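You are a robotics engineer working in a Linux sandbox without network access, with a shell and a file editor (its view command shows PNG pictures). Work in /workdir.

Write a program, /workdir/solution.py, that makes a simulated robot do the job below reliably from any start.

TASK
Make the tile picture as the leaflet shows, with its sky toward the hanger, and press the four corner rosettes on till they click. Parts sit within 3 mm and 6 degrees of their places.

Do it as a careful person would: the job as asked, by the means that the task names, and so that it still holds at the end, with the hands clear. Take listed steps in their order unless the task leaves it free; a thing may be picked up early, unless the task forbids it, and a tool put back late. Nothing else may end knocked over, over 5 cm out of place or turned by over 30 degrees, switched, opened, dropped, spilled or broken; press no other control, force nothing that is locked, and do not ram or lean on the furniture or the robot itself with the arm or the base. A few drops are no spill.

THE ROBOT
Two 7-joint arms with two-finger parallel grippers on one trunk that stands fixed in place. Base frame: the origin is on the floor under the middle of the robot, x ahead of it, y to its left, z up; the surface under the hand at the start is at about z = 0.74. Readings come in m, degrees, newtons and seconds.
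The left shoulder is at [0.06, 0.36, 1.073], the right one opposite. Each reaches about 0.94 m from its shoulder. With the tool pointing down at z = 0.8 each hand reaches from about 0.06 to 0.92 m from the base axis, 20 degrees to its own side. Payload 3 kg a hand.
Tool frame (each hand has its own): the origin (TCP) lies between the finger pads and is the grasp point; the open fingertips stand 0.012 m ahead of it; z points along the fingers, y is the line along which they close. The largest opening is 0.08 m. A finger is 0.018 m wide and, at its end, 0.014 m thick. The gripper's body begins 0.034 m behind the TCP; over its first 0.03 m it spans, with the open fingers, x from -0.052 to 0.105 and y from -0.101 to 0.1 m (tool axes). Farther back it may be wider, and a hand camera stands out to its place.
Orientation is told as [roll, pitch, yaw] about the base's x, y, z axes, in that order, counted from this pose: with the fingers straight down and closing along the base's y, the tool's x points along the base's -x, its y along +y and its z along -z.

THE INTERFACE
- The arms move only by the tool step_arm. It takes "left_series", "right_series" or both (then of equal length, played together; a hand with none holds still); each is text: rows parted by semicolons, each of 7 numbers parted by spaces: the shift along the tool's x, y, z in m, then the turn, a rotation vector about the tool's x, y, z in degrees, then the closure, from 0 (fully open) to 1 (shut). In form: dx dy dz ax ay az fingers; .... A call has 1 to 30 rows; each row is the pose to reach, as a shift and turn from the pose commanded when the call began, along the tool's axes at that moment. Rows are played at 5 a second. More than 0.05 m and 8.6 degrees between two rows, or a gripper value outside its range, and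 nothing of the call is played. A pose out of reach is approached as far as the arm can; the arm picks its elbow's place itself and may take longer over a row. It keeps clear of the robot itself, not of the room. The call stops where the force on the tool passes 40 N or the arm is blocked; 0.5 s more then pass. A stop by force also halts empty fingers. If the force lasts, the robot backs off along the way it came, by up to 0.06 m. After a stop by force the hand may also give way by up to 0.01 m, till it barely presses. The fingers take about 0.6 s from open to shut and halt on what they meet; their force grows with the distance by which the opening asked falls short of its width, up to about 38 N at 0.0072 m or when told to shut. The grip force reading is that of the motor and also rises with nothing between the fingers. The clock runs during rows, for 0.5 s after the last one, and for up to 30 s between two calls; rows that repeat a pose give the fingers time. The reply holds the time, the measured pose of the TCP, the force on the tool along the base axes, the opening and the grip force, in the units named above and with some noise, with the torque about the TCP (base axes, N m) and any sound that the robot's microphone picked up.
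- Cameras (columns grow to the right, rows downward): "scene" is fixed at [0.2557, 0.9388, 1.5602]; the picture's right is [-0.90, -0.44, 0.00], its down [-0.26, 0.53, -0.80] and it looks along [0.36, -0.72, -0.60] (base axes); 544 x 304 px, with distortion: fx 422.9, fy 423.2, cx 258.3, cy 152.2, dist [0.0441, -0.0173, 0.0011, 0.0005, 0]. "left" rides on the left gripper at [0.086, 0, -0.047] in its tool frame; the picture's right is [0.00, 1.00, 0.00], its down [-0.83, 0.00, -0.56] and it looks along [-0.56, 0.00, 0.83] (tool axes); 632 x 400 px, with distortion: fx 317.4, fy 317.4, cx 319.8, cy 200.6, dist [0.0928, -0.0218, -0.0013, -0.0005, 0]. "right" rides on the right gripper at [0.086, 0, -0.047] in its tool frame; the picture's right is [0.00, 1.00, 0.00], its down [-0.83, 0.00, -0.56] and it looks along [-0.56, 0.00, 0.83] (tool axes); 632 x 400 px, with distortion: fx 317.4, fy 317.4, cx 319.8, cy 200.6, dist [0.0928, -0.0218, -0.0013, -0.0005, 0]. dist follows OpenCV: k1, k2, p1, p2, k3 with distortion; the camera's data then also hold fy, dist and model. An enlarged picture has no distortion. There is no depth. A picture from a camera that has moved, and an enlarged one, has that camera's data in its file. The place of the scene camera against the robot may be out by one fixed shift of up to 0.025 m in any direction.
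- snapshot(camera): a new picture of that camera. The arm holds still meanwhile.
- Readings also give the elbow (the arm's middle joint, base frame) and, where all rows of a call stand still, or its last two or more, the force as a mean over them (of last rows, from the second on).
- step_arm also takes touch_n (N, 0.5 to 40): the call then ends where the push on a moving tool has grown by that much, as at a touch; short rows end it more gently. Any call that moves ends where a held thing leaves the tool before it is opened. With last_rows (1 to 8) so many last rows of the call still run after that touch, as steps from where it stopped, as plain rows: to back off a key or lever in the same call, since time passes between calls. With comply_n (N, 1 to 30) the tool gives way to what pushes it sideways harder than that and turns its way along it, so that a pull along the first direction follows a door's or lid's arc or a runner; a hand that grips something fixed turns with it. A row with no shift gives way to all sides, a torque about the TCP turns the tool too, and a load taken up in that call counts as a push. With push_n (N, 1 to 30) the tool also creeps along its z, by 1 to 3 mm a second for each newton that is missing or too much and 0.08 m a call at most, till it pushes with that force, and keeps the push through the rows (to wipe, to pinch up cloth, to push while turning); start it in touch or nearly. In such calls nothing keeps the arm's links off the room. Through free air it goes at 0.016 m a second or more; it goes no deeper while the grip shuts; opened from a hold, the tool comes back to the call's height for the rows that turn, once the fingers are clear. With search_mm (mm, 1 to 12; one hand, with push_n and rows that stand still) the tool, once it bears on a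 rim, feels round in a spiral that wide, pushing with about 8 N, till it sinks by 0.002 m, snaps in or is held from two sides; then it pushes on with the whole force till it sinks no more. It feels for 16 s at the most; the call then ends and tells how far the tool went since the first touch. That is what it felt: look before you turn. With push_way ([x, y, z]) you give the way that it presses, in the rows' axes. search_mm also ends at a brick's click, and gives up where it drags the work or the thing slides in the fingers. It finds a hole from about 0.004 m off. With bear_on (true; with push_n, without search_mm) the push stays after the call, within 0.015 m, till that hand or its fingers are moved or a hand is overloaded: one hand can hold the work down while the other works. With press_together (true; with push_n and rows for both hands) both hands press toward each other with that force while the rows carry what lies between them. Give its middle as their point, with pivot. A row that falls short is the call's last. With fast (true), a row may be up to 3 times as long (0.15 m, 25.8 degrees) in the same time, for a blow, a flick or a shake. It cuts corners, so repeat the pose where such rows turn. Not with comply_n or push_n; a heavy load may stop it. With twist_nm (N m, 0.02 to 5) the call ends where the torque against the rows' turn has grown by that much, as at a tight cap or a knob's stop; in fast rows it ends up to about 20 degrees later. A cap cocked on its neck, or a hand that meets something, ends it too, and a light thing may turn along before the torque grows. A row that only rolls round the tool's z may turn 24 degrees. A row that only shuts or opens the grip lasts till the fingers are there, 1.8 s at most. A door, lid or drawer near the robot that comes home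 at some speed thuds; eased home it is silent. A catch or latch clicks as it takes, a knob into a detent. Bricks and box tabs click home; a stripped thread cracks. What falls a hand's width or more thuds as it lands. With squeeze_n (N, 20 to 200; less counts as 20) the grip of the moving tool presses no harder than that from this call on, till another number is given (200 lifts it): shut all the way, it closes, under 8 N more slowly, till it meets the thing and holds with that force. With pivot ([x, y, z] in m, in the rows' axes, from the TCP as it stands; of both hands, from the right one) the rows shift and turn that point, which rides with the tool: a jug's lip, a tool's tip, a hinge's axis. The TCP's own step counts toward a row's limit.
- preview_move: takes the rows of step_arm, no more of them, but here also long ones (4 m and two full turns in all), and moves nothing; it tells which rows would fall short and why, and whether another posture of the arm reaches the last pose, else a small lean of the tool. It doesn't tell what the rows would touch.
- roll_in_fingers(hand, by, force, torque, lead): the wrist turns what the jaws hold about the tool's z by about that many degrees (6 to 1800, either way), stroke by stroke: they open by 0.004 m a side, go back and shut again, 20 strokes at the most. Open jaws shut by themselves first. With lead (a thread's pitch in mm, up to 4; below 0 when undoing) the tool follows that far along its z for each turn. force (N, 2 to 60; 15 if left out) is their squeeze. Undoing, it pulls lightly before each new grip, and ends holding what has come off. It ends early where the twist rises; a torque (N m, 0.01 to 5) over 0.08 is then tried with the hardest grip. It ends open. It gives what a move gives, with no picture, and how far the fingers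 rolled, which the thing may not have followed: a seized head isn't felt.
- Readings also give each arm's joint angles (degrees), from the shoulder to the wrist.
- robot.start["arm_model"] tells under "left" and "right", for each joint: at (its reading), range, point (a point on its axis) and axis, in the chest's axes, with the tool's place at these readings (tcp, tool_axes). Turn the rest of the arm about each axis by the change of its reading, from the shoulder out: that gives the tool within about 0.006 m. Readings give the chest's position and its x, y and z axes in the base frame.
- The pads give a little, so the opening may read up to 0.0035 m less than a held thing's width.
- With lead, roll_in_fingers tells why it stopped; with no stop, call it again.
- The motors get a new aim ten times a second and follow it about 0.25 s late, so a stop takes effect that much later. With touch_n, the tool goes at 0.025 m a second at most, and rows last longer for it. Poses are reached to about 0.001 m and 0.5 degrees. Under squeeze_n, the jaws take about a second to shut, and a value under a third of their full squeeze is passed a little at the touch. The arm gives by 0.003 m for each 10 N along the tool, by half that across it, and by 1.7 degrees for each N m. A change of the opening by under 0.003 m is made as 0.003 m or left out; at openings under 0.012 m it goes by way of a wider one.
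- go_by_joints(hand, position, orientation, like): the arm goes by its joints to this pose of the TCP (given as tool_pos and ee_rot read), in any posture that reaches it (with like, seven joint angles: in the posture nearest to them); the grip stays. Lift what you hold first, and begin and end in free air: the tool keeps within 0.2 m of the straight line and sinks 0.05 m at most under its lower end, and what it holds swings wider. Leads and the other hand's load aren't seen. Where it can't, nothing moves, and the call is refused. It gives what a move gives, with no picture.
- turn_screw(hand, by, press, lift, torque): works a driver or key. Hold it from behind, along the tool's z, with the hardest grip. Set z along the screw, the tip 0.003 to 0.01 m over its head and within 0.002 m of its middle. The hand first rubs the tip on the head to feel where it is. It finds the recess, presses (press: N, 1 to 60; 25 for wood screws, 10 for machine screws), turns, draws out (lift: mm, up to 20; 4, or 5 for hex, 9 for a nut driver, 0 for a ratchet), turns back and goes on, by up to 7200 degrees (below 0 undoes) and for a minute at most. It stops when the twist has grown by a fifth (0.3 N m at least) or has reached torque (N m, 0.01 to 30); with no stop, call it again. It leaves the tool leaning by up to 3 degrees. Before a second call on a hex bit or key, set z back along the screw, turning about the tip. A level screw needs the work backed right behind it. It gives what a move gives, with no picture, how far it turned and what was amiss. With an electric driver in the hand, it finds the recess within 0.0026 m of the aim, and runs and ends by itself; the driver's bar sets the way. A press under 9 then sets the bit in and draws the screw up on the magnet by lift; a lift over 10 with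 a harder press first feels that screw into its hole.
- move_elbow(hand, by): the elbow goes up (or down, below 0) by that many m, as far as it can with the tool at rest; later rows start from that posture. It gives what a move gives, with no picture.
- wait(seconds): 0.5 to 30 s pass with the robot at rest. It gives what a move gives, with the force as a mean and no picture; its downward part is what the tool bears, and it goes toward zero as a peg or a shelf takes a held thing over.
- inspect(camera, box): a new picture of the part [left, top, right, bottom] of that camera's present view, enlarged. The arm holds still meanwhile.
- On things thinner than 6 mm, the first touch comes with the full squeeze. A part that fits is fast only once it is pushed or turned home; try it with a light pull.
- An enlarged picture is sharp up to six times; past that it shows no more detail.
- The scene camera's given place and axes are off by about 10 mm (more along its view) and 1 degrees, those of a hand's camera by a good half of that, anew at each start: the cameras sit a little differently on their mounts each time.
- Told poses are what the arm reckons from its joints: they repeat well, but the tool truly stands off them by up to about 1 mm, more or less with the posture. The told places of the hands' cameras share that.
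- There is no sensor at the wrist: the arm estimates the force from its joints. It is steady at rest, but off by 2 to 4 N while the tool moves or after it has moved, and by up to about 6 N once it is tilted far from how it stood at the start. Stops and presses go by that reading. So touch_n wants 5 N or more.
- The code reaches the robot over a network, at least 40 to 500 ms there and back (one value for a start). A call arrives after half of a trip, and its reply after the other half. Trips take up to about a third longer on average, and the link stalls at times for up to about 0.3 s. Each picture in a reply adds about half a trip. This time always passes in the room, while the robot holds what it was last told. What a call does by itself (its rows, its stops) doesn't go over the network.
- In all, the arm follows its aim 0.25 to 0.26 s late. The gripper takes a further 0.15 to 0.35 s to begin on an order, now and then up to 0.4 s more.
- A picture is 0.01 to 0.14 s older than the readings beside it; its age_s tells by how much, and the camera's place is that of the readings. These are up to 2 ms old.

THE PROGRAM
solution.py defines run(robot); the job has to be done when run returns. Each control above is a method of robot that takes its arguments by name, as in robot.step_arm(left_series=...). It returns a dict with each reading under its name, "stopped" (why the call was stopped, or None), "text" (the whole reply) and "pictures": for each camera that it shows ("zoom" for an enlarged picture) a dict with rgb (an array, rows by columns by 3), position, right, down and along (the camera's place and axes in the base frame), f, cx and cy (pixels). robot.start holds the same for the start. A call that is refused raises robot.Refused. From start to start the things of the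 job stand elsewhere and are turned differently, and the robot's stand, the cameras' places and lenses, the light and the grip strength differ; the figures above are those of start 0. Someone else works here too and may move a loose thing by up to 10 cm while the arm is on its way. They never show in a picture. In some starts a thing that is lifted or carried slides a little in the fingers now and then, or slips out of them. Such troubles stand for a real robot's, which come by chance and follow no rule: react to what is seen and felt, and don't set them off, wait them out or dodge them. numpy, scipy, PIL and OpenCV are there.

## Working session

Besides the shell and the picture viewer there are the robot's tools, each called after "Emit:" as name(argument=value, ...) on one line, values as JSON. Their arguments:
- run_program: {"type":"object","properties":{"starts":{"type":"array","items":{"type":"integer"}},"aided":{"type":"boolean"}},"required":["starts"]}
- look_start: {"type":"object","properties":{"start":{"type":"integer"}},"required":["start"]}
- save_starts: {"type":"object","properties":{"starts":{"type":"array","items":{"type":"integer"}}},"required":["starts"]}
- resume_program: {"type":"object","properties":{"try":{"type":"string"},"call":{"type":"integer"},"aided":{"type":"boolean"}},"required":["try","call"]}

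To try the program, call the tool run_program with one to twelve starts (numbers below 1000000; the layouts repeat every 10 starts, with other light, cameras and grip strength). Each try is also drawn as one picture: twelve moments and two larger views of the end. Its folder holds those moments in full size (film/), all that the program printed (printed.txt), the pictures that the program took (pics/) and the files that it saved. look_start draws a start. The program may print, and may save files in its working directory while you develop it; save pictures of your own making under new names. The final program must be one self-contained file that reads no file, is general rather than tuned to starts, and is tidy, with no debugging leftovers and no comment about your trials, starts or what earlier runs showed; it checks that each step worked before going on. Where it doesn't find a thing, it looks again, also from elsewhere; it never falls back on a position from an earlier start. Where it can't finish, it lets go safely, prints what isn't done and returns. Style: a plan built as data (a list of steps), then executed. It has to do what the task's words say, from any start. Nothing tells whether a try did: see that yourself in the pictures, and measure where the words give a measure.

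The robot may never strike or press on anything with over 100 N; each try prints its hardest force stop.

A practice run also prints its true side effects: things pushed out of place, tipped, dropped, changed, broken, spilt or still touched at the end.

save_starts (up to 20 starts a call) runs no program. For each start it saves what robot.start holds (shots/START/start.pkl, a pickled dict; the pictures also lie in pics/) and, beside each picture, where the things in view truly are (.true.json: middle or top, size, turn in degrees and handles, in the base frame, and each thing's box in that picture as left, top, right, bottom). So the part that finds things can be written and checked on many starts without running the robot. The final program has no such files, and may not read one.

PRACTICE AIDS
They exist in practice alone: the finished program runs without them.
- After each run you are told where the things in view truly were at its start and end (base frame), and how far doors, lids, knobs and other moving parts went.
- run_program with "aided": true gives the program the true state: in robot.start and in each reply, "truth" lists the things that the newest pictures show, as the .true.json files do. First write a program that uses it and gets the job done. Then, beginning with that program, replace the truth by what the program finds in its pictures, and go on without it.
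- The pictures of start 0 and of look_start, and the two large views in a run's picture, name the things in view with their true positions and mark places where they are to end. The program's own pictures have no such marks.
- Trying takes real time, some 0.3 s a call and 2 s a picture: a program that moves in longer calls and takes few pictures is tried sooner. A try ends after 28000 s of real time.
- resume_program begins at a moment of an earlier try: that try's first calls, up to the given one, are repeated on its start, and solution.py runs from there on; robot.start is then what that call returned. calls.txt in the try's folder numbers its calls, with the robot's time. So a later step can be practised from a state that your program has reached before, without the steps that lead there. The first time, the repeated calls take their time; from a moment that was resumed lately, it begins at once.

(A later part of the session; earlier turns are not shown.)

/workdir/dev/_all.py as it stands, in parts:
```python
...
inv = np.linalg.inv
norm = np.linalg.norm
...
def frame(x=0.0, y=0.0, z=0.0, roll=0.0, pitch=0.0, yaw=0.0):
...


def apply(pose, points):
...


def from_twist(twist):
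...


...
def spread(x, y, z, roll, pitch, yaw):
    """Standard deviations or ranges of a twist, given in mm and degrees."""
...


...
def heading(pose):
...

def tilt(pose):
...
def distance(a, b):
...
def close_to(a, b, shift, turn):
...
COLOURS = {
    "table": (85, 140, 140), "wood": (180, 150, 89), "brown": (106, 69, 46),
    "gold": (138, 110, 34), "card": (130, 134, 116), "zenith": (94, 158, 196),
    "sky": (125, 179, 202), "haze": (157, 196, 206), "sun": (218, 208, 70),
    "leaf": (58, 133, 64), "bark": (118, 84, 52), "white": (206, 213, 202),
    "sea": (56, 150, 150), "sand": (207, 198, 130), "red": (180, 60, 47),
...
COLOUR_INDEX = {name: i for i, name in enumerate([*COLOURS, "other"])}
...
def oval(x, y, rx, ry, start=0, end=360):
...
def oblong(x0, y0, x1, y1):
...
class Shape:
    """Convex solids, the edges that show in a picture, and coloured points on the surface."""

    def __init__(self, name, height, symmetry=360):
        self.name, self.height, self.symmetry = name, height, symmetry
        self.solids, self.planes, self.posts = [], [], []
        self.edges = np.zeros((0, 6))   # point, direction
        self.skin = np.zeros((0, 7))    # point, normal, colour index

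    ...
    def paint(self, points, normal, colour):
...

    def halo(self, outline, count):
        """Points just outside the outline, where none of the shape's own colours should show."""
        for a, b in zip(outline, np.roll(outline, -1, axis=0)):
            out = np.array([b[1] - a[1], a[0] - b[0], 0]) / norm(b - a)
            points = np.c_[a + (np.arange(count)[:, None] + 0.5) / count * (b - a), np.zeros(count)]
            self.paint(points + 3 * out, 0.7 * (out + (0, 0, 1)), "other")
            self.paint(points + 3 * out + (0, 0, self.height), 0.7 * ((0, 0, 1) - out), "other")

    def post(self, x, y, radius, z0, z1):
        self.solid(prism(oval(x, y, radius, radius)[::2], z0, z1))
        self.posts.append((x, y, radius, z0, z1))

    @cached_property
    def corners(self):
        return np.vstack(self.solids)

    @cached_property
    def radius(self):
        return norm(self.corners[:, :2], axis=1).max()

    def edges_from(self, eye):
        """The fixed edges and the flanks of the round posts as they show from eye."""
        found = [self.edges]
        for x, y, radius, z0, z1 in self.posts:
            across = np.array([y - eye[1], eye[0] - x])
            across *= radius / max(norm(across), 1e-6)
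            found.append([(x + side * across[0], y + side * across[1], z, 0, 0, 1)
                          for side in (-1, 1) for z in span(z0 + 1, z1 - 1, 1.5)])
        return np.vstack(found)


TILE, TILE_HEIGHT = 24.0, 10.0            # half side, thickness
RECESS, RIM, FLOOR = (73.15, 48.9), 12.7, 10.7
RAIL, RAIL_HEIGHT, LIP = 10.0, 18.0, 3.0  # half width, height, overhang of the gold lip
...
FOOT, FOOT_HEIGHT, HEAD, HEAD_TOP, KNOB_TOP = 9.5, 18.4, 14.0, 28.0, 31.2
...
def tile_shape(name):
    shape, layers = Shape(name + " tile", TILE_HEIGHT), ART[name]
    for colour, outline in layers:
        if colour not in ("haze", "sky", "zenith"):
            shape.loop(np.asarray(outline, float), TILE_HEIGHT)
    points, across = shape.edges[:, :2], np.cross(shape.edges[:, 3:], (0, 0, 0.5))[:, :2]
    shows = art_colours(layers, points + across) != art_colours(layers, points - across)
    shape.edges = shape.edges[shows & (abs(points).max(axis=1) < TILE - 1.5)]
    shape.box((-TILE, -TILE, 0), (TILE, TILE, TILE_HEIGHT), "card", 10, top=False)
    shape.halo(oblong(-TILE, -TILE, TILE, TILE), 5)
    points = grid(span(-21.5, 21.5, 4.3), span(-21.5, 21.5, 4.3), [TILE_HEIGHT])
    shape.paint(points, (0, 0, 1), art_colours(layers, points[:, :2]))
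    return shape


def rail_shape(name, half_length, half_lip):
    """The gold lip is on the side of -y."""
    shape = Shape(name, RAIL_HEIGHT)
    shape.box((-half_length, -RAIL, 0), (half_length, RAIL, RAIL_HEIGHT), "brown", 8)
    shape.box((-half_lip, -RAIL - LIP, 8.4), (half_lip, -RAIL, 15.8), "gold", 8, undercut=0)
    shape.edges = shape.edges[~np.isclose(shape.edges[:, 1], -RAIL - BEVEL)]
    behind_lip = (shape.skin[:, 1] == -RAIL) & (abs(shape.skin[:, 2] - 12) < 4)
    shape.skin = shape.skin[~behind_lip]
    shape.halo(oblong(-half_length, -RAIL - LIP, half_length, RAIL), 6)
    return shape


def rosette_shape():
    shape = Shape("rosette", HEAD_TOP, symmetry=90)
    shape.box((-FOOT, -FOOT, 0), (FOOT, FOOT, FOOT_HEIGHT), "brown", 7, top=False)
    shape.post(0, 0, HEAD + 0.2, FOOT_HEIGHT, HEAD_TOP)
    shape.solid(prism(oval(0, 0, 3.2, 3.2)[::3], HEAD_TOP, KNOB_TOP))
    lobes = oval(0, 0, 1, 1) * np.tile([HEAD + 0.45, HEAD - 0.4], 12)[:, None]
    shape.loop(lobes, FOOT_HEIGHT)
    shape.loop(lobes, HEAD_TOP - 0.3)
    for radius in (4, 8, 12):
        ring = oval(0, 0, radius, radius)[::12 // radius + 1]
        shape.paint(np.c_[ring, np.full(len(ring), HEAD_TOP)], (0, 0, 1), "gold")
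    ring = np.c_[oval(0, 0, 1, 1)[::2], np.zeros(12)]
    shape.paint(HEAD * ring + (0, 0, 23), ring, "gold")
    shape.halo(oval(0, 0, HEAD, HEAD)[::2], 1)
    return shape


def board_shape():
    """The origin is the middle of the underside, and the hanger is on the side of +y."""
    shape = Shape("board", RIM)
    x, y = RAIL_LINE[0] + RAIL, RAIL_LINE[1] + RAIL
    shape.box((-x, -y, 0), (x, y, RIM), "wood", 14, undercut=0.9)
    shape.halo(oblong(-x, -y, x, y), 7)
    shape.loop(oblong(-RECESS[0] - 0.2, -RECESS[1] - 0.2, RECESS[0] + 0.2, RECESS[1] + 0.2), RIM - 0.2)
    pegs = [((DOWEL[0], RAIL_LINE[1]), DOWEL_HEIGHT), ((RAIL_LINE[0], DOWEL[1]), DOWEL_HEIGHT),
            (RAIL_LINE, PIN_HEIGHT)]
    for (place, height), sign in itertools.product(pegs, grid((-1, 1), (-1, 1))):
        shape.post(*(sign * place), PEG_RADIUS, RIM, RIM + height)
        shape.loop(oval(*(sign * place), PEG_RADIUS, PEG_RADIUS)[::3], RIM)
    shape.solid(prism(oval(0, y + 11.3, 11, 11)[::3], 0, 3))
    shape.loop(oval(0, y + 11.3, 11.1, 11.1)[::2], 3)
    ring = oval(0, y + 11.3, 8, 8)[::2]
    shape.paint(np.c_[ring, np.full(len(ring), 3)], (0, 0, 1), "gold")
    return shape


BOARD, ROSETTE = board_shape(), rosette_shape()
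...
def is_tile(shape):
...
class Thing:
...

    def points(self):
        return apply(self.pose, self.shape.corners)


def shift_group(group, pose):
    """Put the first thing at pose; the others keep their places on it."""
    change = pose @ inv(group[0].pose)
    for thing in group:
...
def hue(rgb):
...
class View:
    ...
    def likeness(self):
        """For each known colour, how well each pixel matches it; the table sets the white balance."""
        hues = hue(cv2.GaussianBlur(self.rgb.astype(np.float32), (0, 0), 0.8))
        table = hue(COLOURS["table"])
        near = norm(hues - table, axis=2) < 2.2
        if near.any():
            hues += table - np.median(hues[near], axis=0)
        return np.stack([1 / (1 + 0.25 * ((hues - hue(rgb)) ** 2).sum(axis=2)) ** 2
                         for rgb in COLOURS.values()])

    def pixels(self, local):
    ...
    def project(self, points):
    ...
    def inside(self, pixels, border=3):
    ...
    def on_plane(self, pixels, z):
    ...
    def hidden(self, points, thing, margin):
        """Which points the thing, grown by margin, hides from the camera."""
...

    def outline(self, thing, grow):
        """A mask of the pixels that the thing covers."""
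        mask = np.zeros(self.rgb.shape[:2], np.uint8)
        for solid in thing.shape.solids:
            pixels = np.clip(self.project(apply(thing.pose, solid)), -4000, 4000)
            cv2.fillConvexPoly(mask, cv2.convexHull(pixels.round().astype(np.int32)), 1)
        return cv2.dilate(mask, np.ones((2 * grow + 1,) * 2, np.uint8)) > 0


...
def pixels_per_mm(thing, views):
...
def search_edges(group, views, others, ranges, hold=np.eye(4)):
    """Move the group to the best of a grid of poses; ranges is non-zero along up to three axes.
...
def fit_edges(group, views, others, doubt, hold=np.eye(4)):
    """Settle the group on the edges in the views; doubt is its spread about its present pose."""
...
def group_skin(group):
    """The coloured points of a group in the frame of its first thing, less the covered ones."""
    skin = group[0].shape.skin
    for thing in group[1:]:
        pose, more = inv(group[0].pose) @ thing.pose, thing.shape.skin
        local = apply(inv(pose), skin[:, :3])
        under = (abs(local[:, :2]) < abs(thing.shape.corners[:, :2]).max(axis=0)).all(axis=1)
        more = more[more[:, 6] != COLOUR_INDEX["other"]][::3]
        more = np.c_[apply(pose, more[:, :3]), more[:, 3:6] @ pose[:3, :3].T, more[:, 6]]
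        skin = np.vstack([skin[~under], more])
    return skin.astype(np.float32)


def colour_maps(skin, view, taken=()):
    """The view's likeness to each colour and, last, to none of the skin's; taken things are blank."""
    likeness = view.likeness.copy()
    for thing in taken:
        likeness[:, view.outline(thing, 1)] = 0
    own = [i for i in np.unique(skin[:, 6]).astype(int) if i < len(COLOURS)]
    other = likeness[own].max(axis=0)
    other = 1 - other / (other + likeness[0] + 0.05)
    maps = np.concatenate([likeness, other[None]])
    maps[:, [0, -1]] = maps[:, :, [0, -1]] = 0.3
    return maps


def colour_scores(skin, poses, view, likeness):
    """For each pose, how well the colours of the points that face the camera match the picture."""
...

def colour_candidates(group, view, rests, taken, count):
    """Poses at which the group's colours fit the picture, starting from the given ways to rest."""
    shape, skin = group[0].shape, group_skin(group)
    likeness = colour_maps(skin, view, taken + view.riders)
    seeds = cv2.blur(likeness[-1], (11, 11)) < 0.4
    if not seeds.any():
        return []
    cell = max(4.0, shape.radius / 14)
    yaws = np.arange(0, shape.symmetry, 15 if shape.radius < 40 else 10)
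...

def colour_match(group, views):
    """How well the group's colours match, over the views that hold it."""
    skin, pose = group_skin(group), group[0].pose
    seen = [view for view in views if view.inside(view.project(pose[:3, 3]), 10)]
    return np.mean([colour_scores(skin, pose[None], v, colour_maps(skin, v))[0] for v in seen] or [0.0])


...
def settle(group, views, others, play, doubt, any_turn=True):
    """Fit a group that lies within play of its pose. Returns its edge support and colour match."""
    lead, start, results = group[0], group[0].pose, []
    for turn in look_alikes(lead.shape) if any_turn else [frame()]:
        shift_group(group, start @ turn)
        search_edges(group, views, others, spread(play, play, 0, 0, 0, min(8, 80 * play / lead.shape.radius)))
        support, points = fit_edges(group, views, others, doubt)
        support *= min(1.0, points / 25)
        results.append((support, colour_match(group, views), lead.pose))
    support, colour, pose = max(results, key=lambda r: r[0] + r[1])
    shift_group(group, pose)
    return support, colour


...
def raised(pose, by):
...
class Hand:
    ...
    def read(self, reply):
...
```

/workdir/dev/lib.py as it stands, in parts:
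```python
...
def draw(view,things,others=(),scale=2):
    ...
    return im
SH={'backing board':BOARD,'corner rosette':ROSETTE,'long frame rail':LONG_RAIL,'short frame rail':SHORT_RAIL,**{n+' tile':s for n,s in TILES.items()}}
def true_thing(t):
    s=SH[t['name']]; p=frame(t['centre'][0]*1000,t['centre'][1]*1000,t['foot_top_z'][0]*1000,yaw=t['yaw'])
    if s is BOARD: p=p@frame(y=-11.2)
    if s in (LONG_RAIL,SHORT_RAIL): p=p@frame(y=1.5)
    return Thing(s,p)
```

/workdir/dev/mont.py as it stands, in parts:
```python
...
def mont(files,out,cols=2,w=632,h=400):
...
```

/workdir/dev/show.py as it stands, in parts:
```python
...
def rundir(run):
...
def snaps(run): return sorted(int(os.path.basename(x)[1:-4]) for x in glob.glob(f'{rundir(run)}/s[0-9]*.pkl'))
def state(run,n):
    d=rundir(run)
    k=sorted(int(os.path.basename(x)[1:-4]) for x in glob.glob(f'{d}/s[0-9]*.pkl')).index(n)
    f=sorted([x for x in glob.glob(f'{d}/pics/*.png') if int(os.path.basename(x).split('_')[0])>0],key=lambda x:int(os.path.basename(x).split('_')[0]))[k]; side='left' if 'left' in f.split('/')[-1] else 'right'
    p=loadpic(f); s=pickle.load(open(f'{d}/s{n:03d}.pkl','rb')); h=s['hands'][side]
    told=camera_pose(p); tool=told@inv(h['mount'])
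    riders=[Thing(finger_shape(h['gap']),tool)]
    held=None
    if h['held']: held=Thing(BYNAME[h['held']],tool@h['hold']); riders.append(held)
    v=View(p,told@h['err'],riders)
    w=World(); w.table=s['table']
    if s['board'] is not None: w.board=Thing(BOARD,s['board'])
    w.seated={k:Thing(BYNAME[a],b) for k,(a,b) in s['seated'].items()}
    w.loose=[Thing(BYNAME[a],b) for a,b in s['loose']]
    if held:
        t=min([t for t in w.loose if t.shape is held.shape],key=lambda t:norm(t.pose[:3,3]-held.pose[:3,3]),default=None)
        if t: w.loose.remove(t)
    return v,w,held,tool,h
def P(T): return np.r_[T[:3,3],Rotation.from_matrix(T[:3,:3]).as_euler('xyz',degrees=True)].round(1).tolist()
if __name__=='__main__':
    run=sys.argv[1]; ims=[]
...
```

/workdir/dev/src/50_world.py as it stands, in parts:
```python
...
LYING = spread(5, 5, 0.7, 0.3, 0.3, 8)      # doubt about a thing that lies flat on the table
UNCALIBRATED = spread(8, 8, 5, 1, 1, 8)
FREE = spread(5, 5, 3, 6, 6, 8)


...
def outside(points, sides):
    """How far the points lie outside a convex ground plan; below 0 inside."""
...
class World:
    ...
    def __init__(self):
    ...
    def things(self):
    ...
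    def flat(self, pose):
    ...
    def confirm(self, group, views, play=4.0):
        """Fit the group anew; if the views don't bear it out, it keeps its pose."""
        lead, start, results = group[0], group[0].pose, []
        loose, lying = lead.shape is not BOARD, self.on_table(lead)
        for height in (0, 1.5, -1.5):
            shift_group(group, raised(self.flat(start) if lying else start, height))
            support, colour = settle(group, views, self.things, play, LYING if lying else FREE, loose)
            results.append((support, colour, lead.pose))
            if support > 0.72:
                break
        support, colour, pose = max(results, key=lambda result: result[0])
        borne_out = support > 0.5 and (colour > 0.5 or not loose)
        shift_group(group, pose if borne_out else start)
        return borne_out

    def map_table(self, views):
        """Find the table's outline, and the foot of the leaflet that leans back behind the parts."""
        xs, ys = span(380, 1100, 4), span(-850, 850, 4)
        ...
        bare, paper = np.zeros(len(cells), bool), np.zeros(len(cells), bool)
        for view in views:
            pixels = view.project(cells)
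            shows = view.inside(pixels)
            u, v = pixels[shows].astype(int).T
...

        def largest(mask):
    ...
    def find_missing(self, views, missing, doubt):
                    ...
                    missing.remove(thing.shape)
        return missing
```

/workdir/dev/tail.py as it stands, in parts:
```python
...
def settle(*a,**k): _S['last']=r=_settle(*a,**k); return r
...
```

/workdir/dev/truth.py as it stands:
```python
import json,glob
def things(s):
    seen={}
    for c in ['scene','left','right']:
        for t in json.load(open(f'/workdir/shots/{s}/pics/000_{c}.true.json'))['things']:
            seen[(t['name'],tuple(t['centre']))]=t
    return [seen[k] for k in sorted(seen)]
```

```bash
cd /workdir/dev; export OMP_NUM_THREADS=1 OPENBLAS_NUM_THREADS=1
cat > drops.py <<'E'
from show import *
def tl(s):
    tr=s.get('truth') or []
    return tr.get('things',[]) if isinstance(tr,dict) else tr
def drops(runs):
    out=[]
    for run in runs:
        d=rundir(run); known=[]; cur=None
        for n in snaps(run):
            s=pickle.load(open(f'{d}/s{n:03d}.pkl','rb'))
            if s['note'] and s['note'][1]==0:
                c=[t for t in tl(s) if t['name'] in SH and SH[t['name']].name==s['note'][0] and 'centre' in t]
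                far=lambda t:min([norm(np.subtract(t['centre'],k['centre'])) for k in known if k['name']==t['name']]+[1])
                cur=dict(run=run,ns=[],name=s['note'][0],t=max(c,key=far) if c else None,earlier=[o for o in out if o['run']==run]); out.append(cur)
            if s['note']: cur['ns'].append(n)
            known+= [t for t in tl(s) if 'centre' in t]
    return out
RUNS=['15_10','15_12','15_13','15_15','15_17','15_19']
if __name__=='__main__':
    D=drops(RUNS); ims=[]
    for i,o in enumerate(D):
        t=o['t']; 
        if not t: print(i,o['name'],'unseen'); continue
        if t['tilt']>2 or t['foot_top_z'][0]>0.7415:
            v=state(o['run'],o['ns'][0])[0]; u=v.project(np.array(t['centre'])*1000); r=110 if 'long' in o['name'] else 75 if 'short' in o['name'] else 55 if 'tile' in o['name'] else 40
            im=cv2.resize(cv2.getRectSubPix(v.rgb[...,::-1].copy(),(2*r,2*r),tuple(u.tolist())),(200,200),interpolation=cv2.INTER_CUBIC)
            cv2.putText(im,f"{i} t{t['tilt']} z{t['foot_top_z'][0]*1000-740:.0f}",(2,14),0,0.5,(0,255,255)); ims.append(im)
    for k in('tile','rail','rosette'): print(k,[(o['t']['tilt'],round(o['t']['foot_top_z'][0]*1000-740)) for o in D if k in o['name'] and o['t']])
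    mont(ims,'m.png',8,200,200)
E
python3 drops.py
```

```text
tile [(0, 10), (0, 0), (0, 0), (0, 0), (0, 0), (21, 0), (0, 0), (33, 0), (18, 0), (0, 0), (0, 0), (23, 0), (7, 21), (17, 11), (0, 0), (13, 0), (21, 18), (0, 0), (13, 0), (14, 0), (13, 0), (0, 0), (0, 0), (0, 11), (22, 14), (0, 0), (17, 13), (0, 0)]
rail [(24, 13), (4, 12), (0, 0), (0, 0), (4, 0), (0, 0), (49, 0), (0, 0), (5, 11), (2, 11), (15, 11), (1, 29), (0, 13), (18, 10), (13, 11), (90, 11), (12, 11), (90, 0), (0, 0), (0, 21), (8, 11)]
rosette [(75, -5), (75, -5), (0, 13), (0, 0), (0, 13), (0, 0), (0, 0), (75, -5), (0, 0), (0, 0), (75, -5), (0, 0), (0, 11), (161, -5), (0, 0), (161, -5), (81, 8), (0, 0), (9, 12)]
```

View /workdir/dev/m.png

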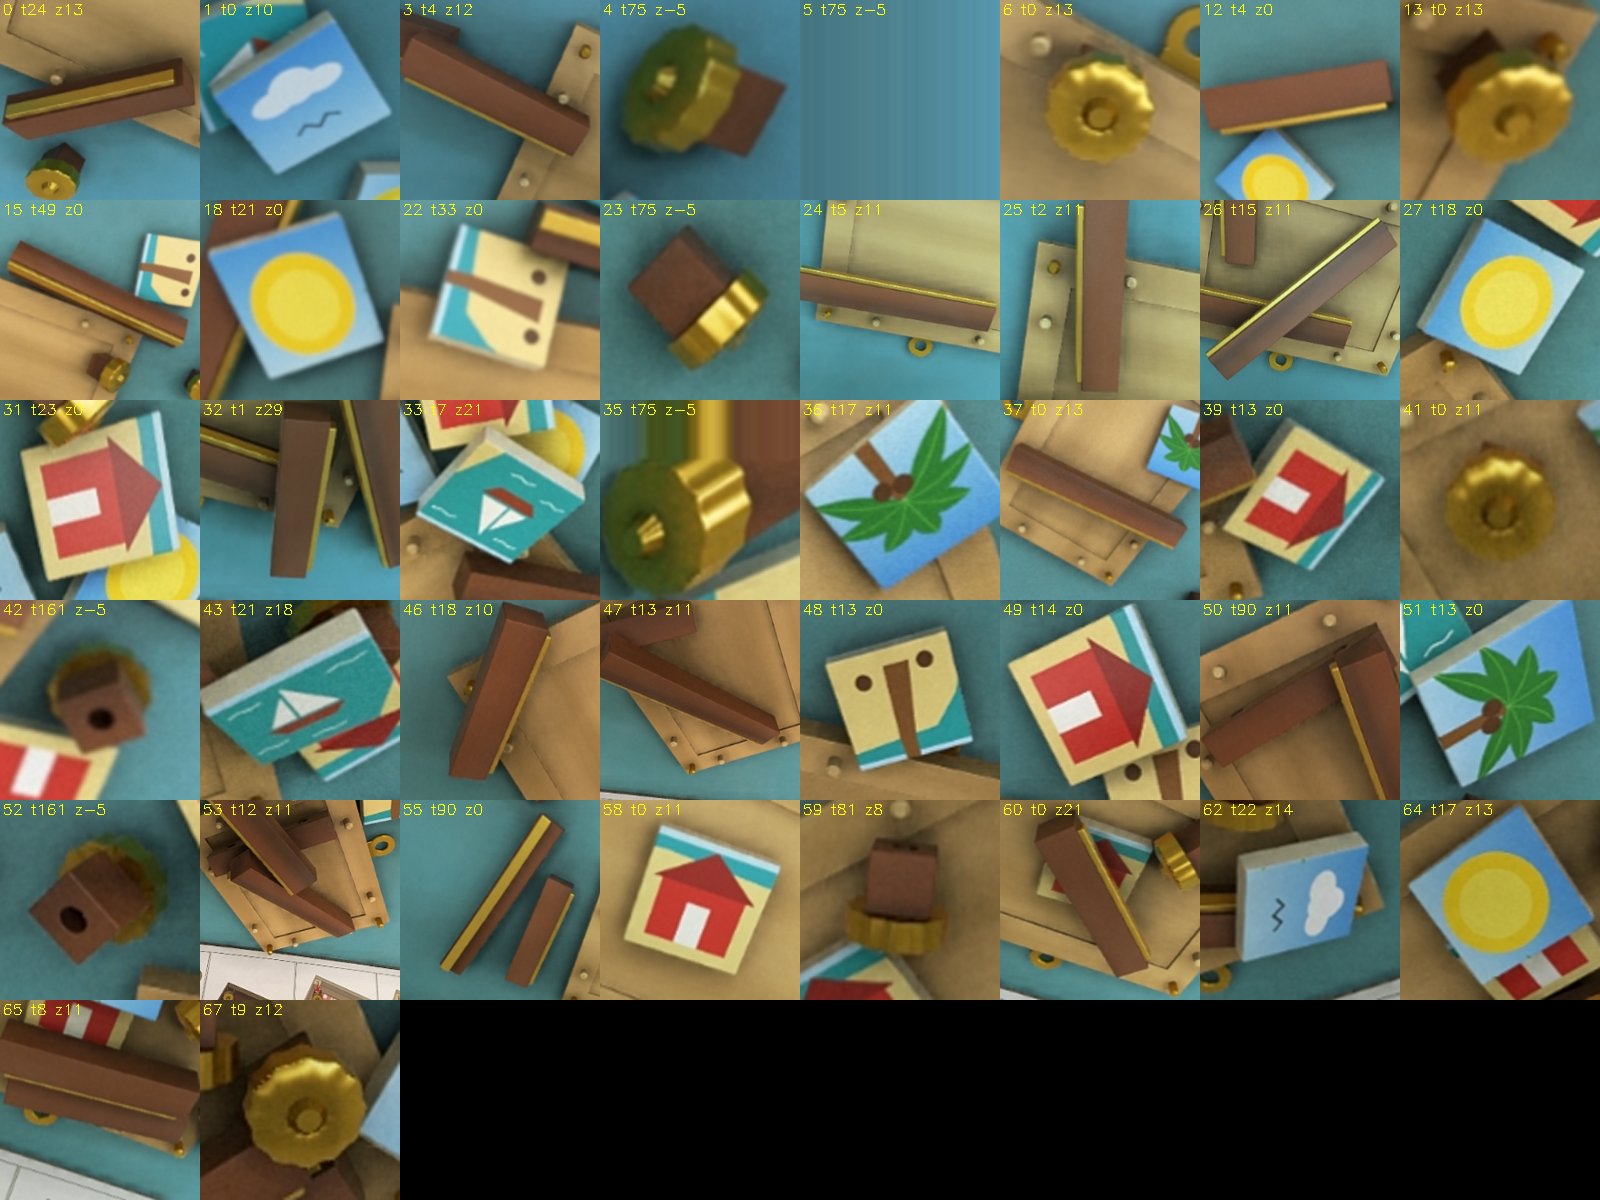

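```bash
cd /workdir/dev; export OMP_NUM_THREADS=1 OPENBLAS_NUM_THREADS=1; rm -rf src_v2; cp -r src src_v2; cat t_det.py | head -40
cat > ed.py <<'E'
def sub(f,a,b):
    f=next(x for x in __import__('glob').glob('/workdir/dev/src/*') if f in x)
    s=open(f).read(); assert s.count(a)==1,(f,a[:60],s.count(a)); open(f,'w').write(s.replace(a,b))
def cut(f,a,b,new):
    f=next(x for x in __import__('glob').glob('/workdir/dev/src/*') if f in x)
    s=open(f).read(); assert s.count(a)==1,(f,a,s.count(a)); i=s.index(a); j=s.index(b,i) if b else len(s); open(f,'w').write(s[:i]+new+s[j:])
E
python3 - <<'E'
from ed import *
cut('kit','    def halo(self, outline, count):','    def post(','')
sub('kit','''    def edges_from(self, eye):''','''    @cached_property
    def middle(self):
        return np.array([0, 0, self.height / 2])

    def resting(self, turn):
        """The pose in which the shape, turned so, stands on z = 0 with its middle over the origin."""
        return frame(*-apply(turn, self.middle)[:2], -apply(turn, self.corners)[:, 2].min()) @ turn

    def halo(self, turn):
        """Skin points just outside the body, turned so, where none of its colours should show."""
        body = np.vstack(self.solids[:2]) @ turn.T
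        outline, up, found = body[ConvexHull(body[:, :2]).vertices] * (1, 1, 0), np.eye(3)[2], []
        for a, b in zip(outline, np.roll(outline, -1, axis=0)):
            out, count = np.cross(b - a, up) / norm(b - a), min(round(norm(b - a) / 3.5), 6)
            for point in (a + (i + 0.5) / count * (b - a) + 3 * out for i in range(count)):
                found += [(point + body[:, 2].min() * up, 0.7 * (up + out)),
                          (point + body[:, 2].max() * up, 0.7 * (up - out))]
        return np.c_[(np.array(found) @ turn).reshape(-1, 6), np.full(len(found), COLOUR_INDEX["other"])]

    def edges_from(self, eye):''')
sub('kit','''    def __init__(self, name, height, symmetry=360):
        self.name, self.height, self.symmetry = name, height, symmetry
''','''    def __init__(self, name, height, symmetry=360, toppled=()):
        self.name, self.height, self.symmetry = name, height, symmetry
        self.rests = [frame(), *toppled]    # the ways in which it can lie
''')
sub('kit','    shape.halo(oblong(-TILE, -TILE, TILE, TILE), 5)\n','')
sub('kit','    shape.halo(oblong(-half_length, -RAIL - LIP, half_length, RAIL), 6)\n','')
sub('kit','    shape.halo(oval(0, 0, HEAD, HEAD)[::2], 1)\n','    shape.paint((HEAD - 1) * ring + (0, 0, FOOT_HEIGHT), (0, 0, -1), "gold")\n')
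sub('kit','    shape.halo(oblong(-x, -y, x, y), 7)\n','')
sub('kit','    shape = Shape(name, RAIL_HEIGHT)\n','''    shape = Shape(name, RAIL_HEIGHT, toppled=[frame(roll=-90), frame(roll=90), frame(roll=180),
                                              frame(pitch=90), frame(pitch=-90)])
''')
sub('kit','Shape("rosette", HEAD_TOP, symmetry=90)','''Shape("rosette", HEAD_TOP, symmetry=90,
                  toppled=[frame(roll=75), frame(roll=161), frame(roll=161) @ frame(yaw=45)])''')
sub('kit','''"gold": (138, 110, 34), "card"''','''"gold": (138, 110, 34), "olive": (78, 80, 22), "card"''')
sub('kit','''    def points(self):
        return apply(self.pose, self.shape.corners)
''','''    def points(self):
        return apply(self.pose, self.shape.corners)

    @property
    def middle(self):
        return apply(self.pose, self.shape.middle)
''')
sub('vision','''        return np.stack([1 / (1 + 0.25 * ((hues - hue(rgb)) ** 2).sum(axis=2)) ** 2
                         for rgb in COLOURS.values()])
''','''        maps = {name: 1 / (1 + 0.25 * ((hues - hue(rgb)) ** 2).sum(axis=2)) ** 2
                for name, rgb in COLOURS.items()}
        maps["gold"] = np.maximum(maps["gold"], 0.8 * maps["olive"])    # where it mirrors the table
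        return np.stack(list(maps.values()))
''')
sub('vision','''    skin = group[0].shape.skin
    for thing in group[1:]:''','''    skin = np.vstack([group[0].shape.skin, group[0].shape.halo(group[0].pose[:3, :3])])
    for thing in group[1:]:''')
sub('vision','''        pose, more = inv(group[0].pose) @ thing.pose, thing.shape.skin
''','''        pose, more = inv(group[0].pose) @ thing.pose, thing.shape.skin[::3]
''')
sub('vision','''        more = more[more[:, 6] != COLOUR_INDEX["other"]][::3]
''','')
sub('vision','''    other = likeness[own].max(axis=0)
    other = 1 - other / (other + likeness[0] + 0.05)
''','''    ground = likeness[[COLOUR_INDEX[c] for c in ("table", "wood") if COLOUR_INDEX[c] not in own]]
    other = likeness[own].max(axis=0)
    other = 1 - other / (other + ground.max(axis=0) + 0.05)
''')
cut('vision','def colour_candidates(','def colour_match(','''def climb(pose, middle, score, steps, sizes):
    """The best pose, and its score, that ever smaller random steps about the point middle lead to."""
    random = np.random.default_rng(1)
    for size in sizes:
        twists = random.normal(size=(120, 6)) * size * steps
        twists[0] = 0
        pivot = frame(*apply(pose, middle))
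        near = pivot @ from_twist(twists) @ inv(pivot) @ pose
        scores = score(near)
        pose = near[np.argmax(scores)]
    return scores.max(), pose


def colour_candidates(shape, skin, view, likeness, rest, count):
    """Poses at which the skin's colours fit the picture, with the shape lying as in the pose rest."""
    seeds = cv2.blur(likeness[-1], (11, 11)) < 0.4
    if not seeds.any():
        return []
    cell = max(4.0, shape.radius / 14)
    places = view.on_plane(np.argwhere(seeds)[::2, ::-1], apply(rest, shape.corners)[:, 2].max())
    places = np.unique((places[:, :2] / cell).round(), axis=0) * cell
    places = places[norm(places - view.pose[:2, 3], axis=1) < 520]
    if not len(places):
        return []
    yaws = range(0, shape.symmetry if tilt(rest) < 1 else 360, 15 if shape.radius < 40 else 10)
    poses = np.tile([frame(yaw=yaw) @ rest for yaw in yaws], (len(places), 1, 1))
    poses[:, :2, 3] += np.repeat(places, len(yaws), axis=0)
    scores = colour_scores(np.random.default_rng(0).permutation(skin)[:130], poses, view, likeness)
    found = []
    while len(found) < count and scores.max() > 0.35:
        pose = poses[np.argmax(scores)]
        scores[norm(poses[:, :2, 3] - pose[:2, 3], axis=1) < 0.7 * shape.radius] = 0
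        found.append(climb(pose, shape.middle, lambda near: colour_scores(skin, near, view, likeness),
                           spread(cell, cell, 0, 0, 0, 7), (1, 0.7, 0.4, 0.2)))
    return sorted(found, key=lambda pair: -pair[0])


def tumble(part, skin, maps, eye):
    """Fit a part by its colours in all six ways, starting somewhere on its line of sight from eye."""
    def score(poses):
        return np.average([colour_scores(skin, poses, view, maps[view]) for view in maps], axis=0,
                          weights=[pixels_per_mm(part, [view]) for view in maps])

    ray = (eye - part.middle) / (eye - part.middle)[2]
    starts = np.array([frame(*(height * ray)) @ part.pose for height in range(0, 36, 5)])
    fit, part.pose = climb(starts[np.argmax(score(starts))], part.shape.middle, score,
                           spread(2.5, 2.5, 2.5, 9, 9, 6), (1, 1, 0.7, 0.7, 0.5, 0.4, 0.3, 0.2))
    return fit


''')
sub('vision','''        shift_group(group, start @ turn)
        search_edges(group, views, others, spread(play, play, 0, 0, 0, min(8, 80 * play / lead.shape.radius)))
        support, points = fit_edges(group, views, others, doubt)
''','''        shift_group(group, start @ turn)
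        level = inv(frame(*lead.middle[:2], start[2, 3], yaw=heading(lead.pose))) @ lead.pose
        ranges = spread(play, play, 0, 0, 0, min(8, 80 * play / lead.shape.radius))
        search_edges(group, views, others, ranges, level)
        support, points = fit_edges(group, views, others, doubt, level)
''')
sub('vision','''    def outline(self, thing, grow):''','''    def shows(self, thing):
        """Whether the thing lies within the picture, and not behind the fingers."""
        points = thing.points()
        return (self.inside(self.project(points)).mean() > 0.9
                and np.any([self.hidden(points, t, 0) for t in self.riders], axis=0).mean() < 0.5)

    def outline(self, thing, grow):''')
sub('world','''        for view in views:
            for score, pose in colour_candidates(group, view, [frame(z=self.table)], taken, count + 3):
''','''        shift_group(group, frame(z=self.table))
        rest, skin = lead.pose, group_skin(group)
        for view in views:
            likeness = colour_maps(skin, view, taken + view.riders)
            for score, pose in colour_candidates(lead.shape, skin, view, likeness, rest, count + 3):
''')
sub('world','FREE = spread(5, 5, 3, 6, 6, 8)','FREE = spread(5, 5, 3, 6, 6, 8)\nPROPPED = spread(4, 4, 1, 2, 2, 8)')
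sub('world','LYING if lying else FREE, loose','LYING if lying else PROPPED, loose')
open('src/50_world.py','a').write('''    def find_fallen(self, shape, views):
        """Look for a part that may lie any way up, also on other things. True if it is found."""
        alike = [t for t in self.things if t is not self.board and not is_tile(t.shape) and not is_tile(shape)]
        maps = {view: colour_maps(shape.skin, view, alike + view.riders) for view in views}
        guesses = []
        for rest, view in itertools.product(shape.rests, views):
            rest = raised(shape.resting(rest), self.table)
            skin = group_skin([Thing(shape, rest)])
            for _, pose in colour_candidates(shape, skin, view, maps[view], rest, 2):
                part = Thing(shape, pose)
                showing = {other: maps[other] for other in views if other.shows(part)}
                if len(showing) > 1 and self.has_room_for(part):
                    guesses.append((tumble(part, skin, showing, view.pose[:3, 3]), part))
        tried, results = [], []
        for fit, part in sorted(guesses, key=lambda guess: -guess[0]):
            if fit < 0.4 or len(tried) == 8:
                break
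            if not any(close_to(part.pose, pose, 3, 12) for pose in tried):
                tried.append(part.pose)
                results += self.fit_fallen(part, [view for view in views if view.shows(part)])
        self.results = sorted(results, key=lambda result: -result[0])
        if results:
            self.loose.append(max(results, key=lambda result: result[0])[1])
        return bool(results)

    def fit_fallen(self, part, views):
        """The part fitted freely and, if it nearly does, lying flat; with the merit of each fit."""
        options, results = [(part, FREE, 0.0)], []
        if tilt(part.pose) < 15 and part.pose[2, 3] < self.table + 7:
            options.append((Thing(part.shape, self.flat(part.pose)), LYING, 0.06))
        for thing, doubt, bonus in options if views else ():
            support, colour = settle([thing], views, self.things, 2, doubt, part.shape is ROSETTE)
            thing.note = support, colour
            if support > 0.5 and colour > 0.45 and self.has_room_for(thing):
                results.append((support + colour + bonus, thing))
        return results

    def has_room_for(self, part):
        """Whether the part would be on the table, and not where something else is."""
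        local = [(apply(inv(t.pose), part.middle), t.shape) for t in self.things + self.leaflet]
        return (outside(part.middle, self.table_sides) < 0
                and -3 < part.points()[:, 2].min() - self.table < 40
                and not any((planes @ (*point, 1)).max() < 0 for point, shape in local
                            for planes in shape.planes))

''')
sub('world','        return missing\n\n\n    def find_fallen','        return missing\n\n    def find_fallen') if '        return missing\n\n\n    def find_fallen' in open('src/50_world.py').read() else 0
open('src/50_world.py','a').write('\n')
E
cat > t_fall.py <<'E'
from drops import *
ims=[]; D=drops(RUNS); only=eval(sys.argv[2]) if len(sys.argv)>2 else None
for run in eval(sys.argv[1]):
    run=RUNS[run]; extra=[]
    for i,o in enumerate(D):
        if o['run']!=run or not o['t']: continue
        vs=[state(run,n)[0] for n in o['ns']]; w=state(run,o['ns'][0])[1]; s=pickle.load(open(f"{rundir(run)}/s{o['ns'][0]:03d}.pkl",'rb')); w.table_sides=s['sides']
        now=tl(s); tb=[t for t in now if t['name']=='backing board']
        if tb and distance(true_thing(tb[0]).pose,w.board.pose)>5: w.board=true_thing(tb[0]); w.confirm([w.board],vs)
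        w.loose+=[e for e in extra]; [w.confirm([e],[v for v in vs if v.shows(e)]) for e in extra if any(v.shows(e) for v in vs)]
        t=o['t']; c=np.array(t['centre'])*1000; t0=time.time(); sh=BYNAME[o['name']]
        ok=w.find_fallen(sh,vs); p=w.loose[-1] if ok else None
        if ok: extra.append(p); mid=apply(p.pose,(sh.corners.min(0)+sh.corners.max(0))/2)
        bad=not ok or norm(mid-c)>3.5 or abs(tilt(p.pose)-t['tilt'])>5
        print(i,'BAD' if bad else 'ok ',o['name'],'true',t['tilt'],round(t['foot_top_z'][0]*1000-740),'views',sum(v.inside(v.project(c),15) for v in vs),*((f'err {norm(mid-c):.1f} tilt {tilt(p.pose):.0f}',np.round(p.note,2),'next',[(round(float(m-w.results[0][0]),2),round(tilt(q.pose))) for m,q in w.results if not close_to(q.pose,p.pose,4,8)][:2]) if ok else ()),f'{time.time()-t0:.0f}s',flush=True)
        if bad:
            for v in vs[:2]:
                im=draw(v,[p] if ok else [],w.things); u=v.project(c)*2; r=220 if 'long' in o['name'] else 150 if 'short' in o['name'] else 110
                im=cv2.resize(cv2.getRectSubPix(im,(2*r,2*r),tuple(u.tolist())),(260,260)); cv2.putText(im,str(i),(2,14),0,0.5,(0,255,255)); ims.append(im)
pickle.dump(ims,open(f'bad{sys.argv[1][1]}.pkl','wb'))
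E
(python3 t_fall.py "[0,1,2]" > o0.txt 2>&1 &); timeout 570 python3 t_fall.py "[3,4,5]" > o1.txt 2>&1; sleep 5; cat o0.txt o1.txt
```

```text
from lib import *
from truth import things
from collections import defaultdict
good=defaultdict(list); bad=defaultdict(list)
for s in range(int(sys.argv[1]),30,2):
    st=pickle.load(open(f'../shots/{s}/start.pkl','rb')); t0=time.time()
    T=[true_thing(t) for t in things(s) if t['name'] in SH]
    for h in ('left','right'):
        p=st['pictures'][h]; v=View(p,camera_pose(p)); known=[]
        for shape,n in [(BOARD,1)]+[(x,1) for x in TILES.values()]+[(LONG_RAIL,2),(SHORT_RAIL,2),(ROSETTE,4)]:
            got=[]
            for sc,pose in colour_candidates([Thing(shape,np.eye(4))],v,[frame(z=740)],[k for k in known],n+1):
                if sc<0.5: continue
                q=Thing(shape,pose); e,c=settle([q],[v],[],4,spread(5,5,5,1,1,8),any_turn=shape is not ROSETTE)
                m=[t for t in T if t.shape is shape and distance(t.pose,q.pose)<18]
                dy=wrap(heading(m[0].pose)-heading(q.pose),shape.symmetry) if m else None
                u=v.project(q.points())
                if not v.inside(u,3).all(): continue
                if m: good[shape.name].append((sc,e,c,abs(dy))); got.append(q)
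                else: bad[shape.name].append((sc,e,c,s,*v.project(q.pose[:3,3]).round()))
                if m and abs(dy)>6 and shape is not ROSETTE: print('yaw',s,h,shape.name,round(dy),round(e,2),round(c,2),v.project(q.pose[:3,3]).round())
            for t in T:
                u=v.project(t.points())
                if t.shape is shape and v.inside(u,10).all() and u[:,1].max()<300 and not any(distance(t.pose,q.pose)<18 for q in got): print('missed',s,h,shape.name,u.mean(0).round())
            known+=got
print(time.time()-t0)
for k in good:
    a=np.array(good[k]); b=np.array(bad[k] or [[0]*6]); print(k,len(a),'good',np.percentile(a[:,:3],[0,10,50],axis=0).T.round(2).tolist(),'bad',len(b),b[np.argsort(-b[:,1]-b[:,2])[:2]].round(2).tolist())
0 ok  short rail true 24 13 views 3 err 1.0 tilt 21 [0.68 0.81] next [] 5s
1 ok  cloud tile true 0 10 views 3 err 0.9 tilt 0 [0.95 0.86] next [] 1s
2 ok  hut tile true 0 0 views 3 err 1.3 tilt 0 [0.9  0.75] next [] 1s
3 BAD short rail true 4 12 views 3 err 3.2 tilt 75 [0.62 0.77] next [] 4s
4 BAD rosette true 75 -5 views 2 err 1.4 tilt 59 [0.56 0.82] next [] 6s
5 BAD rosette true 75 -5 views 1 8s
6 BAD rosette true 0 13 views 3 err 2.8 tilt 17 [0.58 0.69] next [] 6s
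7 ok  trunk tile true 0 0 views 3 err 1.2 tilt 0 [0.91 0.84] next [] 2s
8 BAD long rail true 0 0 views 3 err 5.5 tilt 88 [0.52 0.78] next [] 4s
9 ok  palm tile true 0 0 views 3 err 1.1 tilt 0 [0.88 0.79] next [] 2s
10 ok  long rail true 0 0 views 3 err 0.7 tilt 0 [0.91 0.81] next [(-0.12, 179)] 4s
11 ok  rosette true 0 0 views 3 err 1.4 tilt 0 [0.81 0.76] next [(-0.01, 0), (-0.01, 0)] 12s
12 ok  short rail true 4 0 views 3 err 1.4 tilt 0 [0.82 0.8 ] next [(-0.13, 178), (-0.2, 10)] 4s
13 ok  rosette true 0 13 views 3 err 1.8 tilt 0 [0.73 0.66] next [(-0.01, 1)] 8s
14 ok  short rail true 0 0 views 3 err 1.6 tilt 0 [0.78 0.82] next [] 4s
15 BAD long rail true 49 0 views 3 err 3.6 tilt 114 [0.62 0.84] next [(-0.14, 0), (-0.18, 4)] 6s
16 ok  cloud tile true 0 0 views 3 err 1.5 tilt 0 [0.9  0.89] next [] 2s
17 ok  rosette true 0 0 views 2 err 1.5 tilt 0 [0.8  0.78] next [(-0.27, 38), (-0.38, 33)] 7s
18 ok  sun tile true 21 0 views 3 err 1.0 tilt 23 [0.91 0.79] next [] 1s
19 ok  long rail true 0 0 views 3 err 1.3 tilt 0 [0.77 0.79] next [(-0.01, 168), (-0.09, 176)] 4s
20 ok  boat tile true 0 0 views 3 err 1.1 tilt 0 [0.92 0.71] next [] 3s
21 ok  rosette true 0 0 views 3 err 1.3 tilt 0 [0.83 0.79] next [] 10s
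22 ok  trunk tile true 33 0 views 3 err 1.1 tilt 33 [0.93 0.77] next [] 2s
23 ok  rosette true 75 -5 views 3 err 1.0 tilt 76 [0.83 0.82] next [(-0.04, 71)] 8s
24 BAD long rail true 5 11 views 3 5s
25 BAD short rail true 2 11 views 3 6s
26 BAD long rail true 15 11 views 3 3s
27 ok  sun tile true 18 0 views 3 err 0.8 tilt 19 [0.96 0.76] next [(-0.53, 19)] 2s
28 ok  trunk tile true 0 0 views 3 err 1.0 tilt 0 [0.93 0.83] next [] 2s
36 BAD palm tile true 17 11 views 3 2s
37 BAD long rail true 0 13 views 3 err 3.5 tilt 89 [0.56 0.75] next [(-0.02, 87), (-0.05, 84)] 3s
38 ok  trunk tile true 0 0 views 3 err 1.2 tilt 0 [0.89 0.82] next [] 1s
39 ok  hut tile true 13 0 views 3 err 1.1 tilt 13 [0.94 0.72] next [] 1s
40 ok  rosette true 0 0 views 3 err 1.5 tilt 0 [0.78 0.74] next [(-0.0, 0), (-0.0, 0)] 8s
41 BAD rosette true 0 11 views 3 9s
42 BAD rosette true 161 -5 views 3 9s
43 ok  boat tile true 21 18 views 2 err 2.2 tilt 21 [0.92 0.71] next [(-0.6, 24)] 1s
44 ok  rosette true 0 0 views 3 err 1.5 tilt 0 [0.81 0.81] next [(-0.0, 0), (-0.07, 1)] 10s
45 ok  boat tile true 0 0 views 3 err 1.1 tilt 0 [0.9  0.72] next [] 1s
46 BAD short rail true 18 10 views 3 4s
47 BAD long rail true 13 11 views 3 5s
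48 ok  trunk tile true 13 0 views 3 err 0.3 tilt 13 [0.97 0.8 ] next [] 3s
49 ok  hut tile true 14 0 views 3 err 0.8 tilt 14 [0.94 0.67] next [(-0.42, 0)] 2s
50 BAD short rail true 90 11 views 3 err 116.7 tilt 163 [0.55 0.77] next [] 6s
51 ok  palm tile true 13 0 views 3 err 1.2 tilt 13 [0.94 0.78] next [(-0.46, 0)] 2s
52 ok  rosette true 161 -5 views 3 err 0.7 tilt 163 [0.79 0.78] next [(-0.02, 162), (-0.07, 159)] 9s
53 BAD long rail true 12 11 views 3 6s
54 ok  cloud tile true 0 0 views 3 err 0.9 tilt 0 [0.92 0.88] next [] 1s
55 ok  long rail true 90 0 views 3 err 2.0 tilt 91 [0.79 0.84] next [] 5s
56 BAD long rail true 0 0 views 3 4s
57 ok  trunk tile true 0 0 views 3 err 0.9 tilt 0 [0.86 0.82] next [] 2s
58 BAD hut tile true 0 11 views 3 2s
59 BAD rosette true 81 8 views 3 7s
60 BAD short rail true 0 21 views 3 6s
61 ok  rosette true 0 0 views 3 err 0.7 tilt 0 [0.77 0.7 ] next [(-0.01, 0), (-0.02, 0)] 11s
62 BAD cloud tile true 22 14 views 3 4s
63 ok  boat tile true 0 0 views 3 err 0.3 tilt 0 [0.9 0.7] next [] 2s
64 BAD sun tile true 17 13 views 3 err 98.3 tilt 23 [0.81 0.59] next [] 2s
65 BAD short rail true 8 11 views 3 7s
66 ok  palm tile true 0 0 views 2 err 0.7 tilt 0 [0.92 0.81] next [(-0.64, 27)] 2s
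67 ok  rosette true 9 12 views 3 err 2.9 tilt 12 [0.58 0.58] next [] 6s
```

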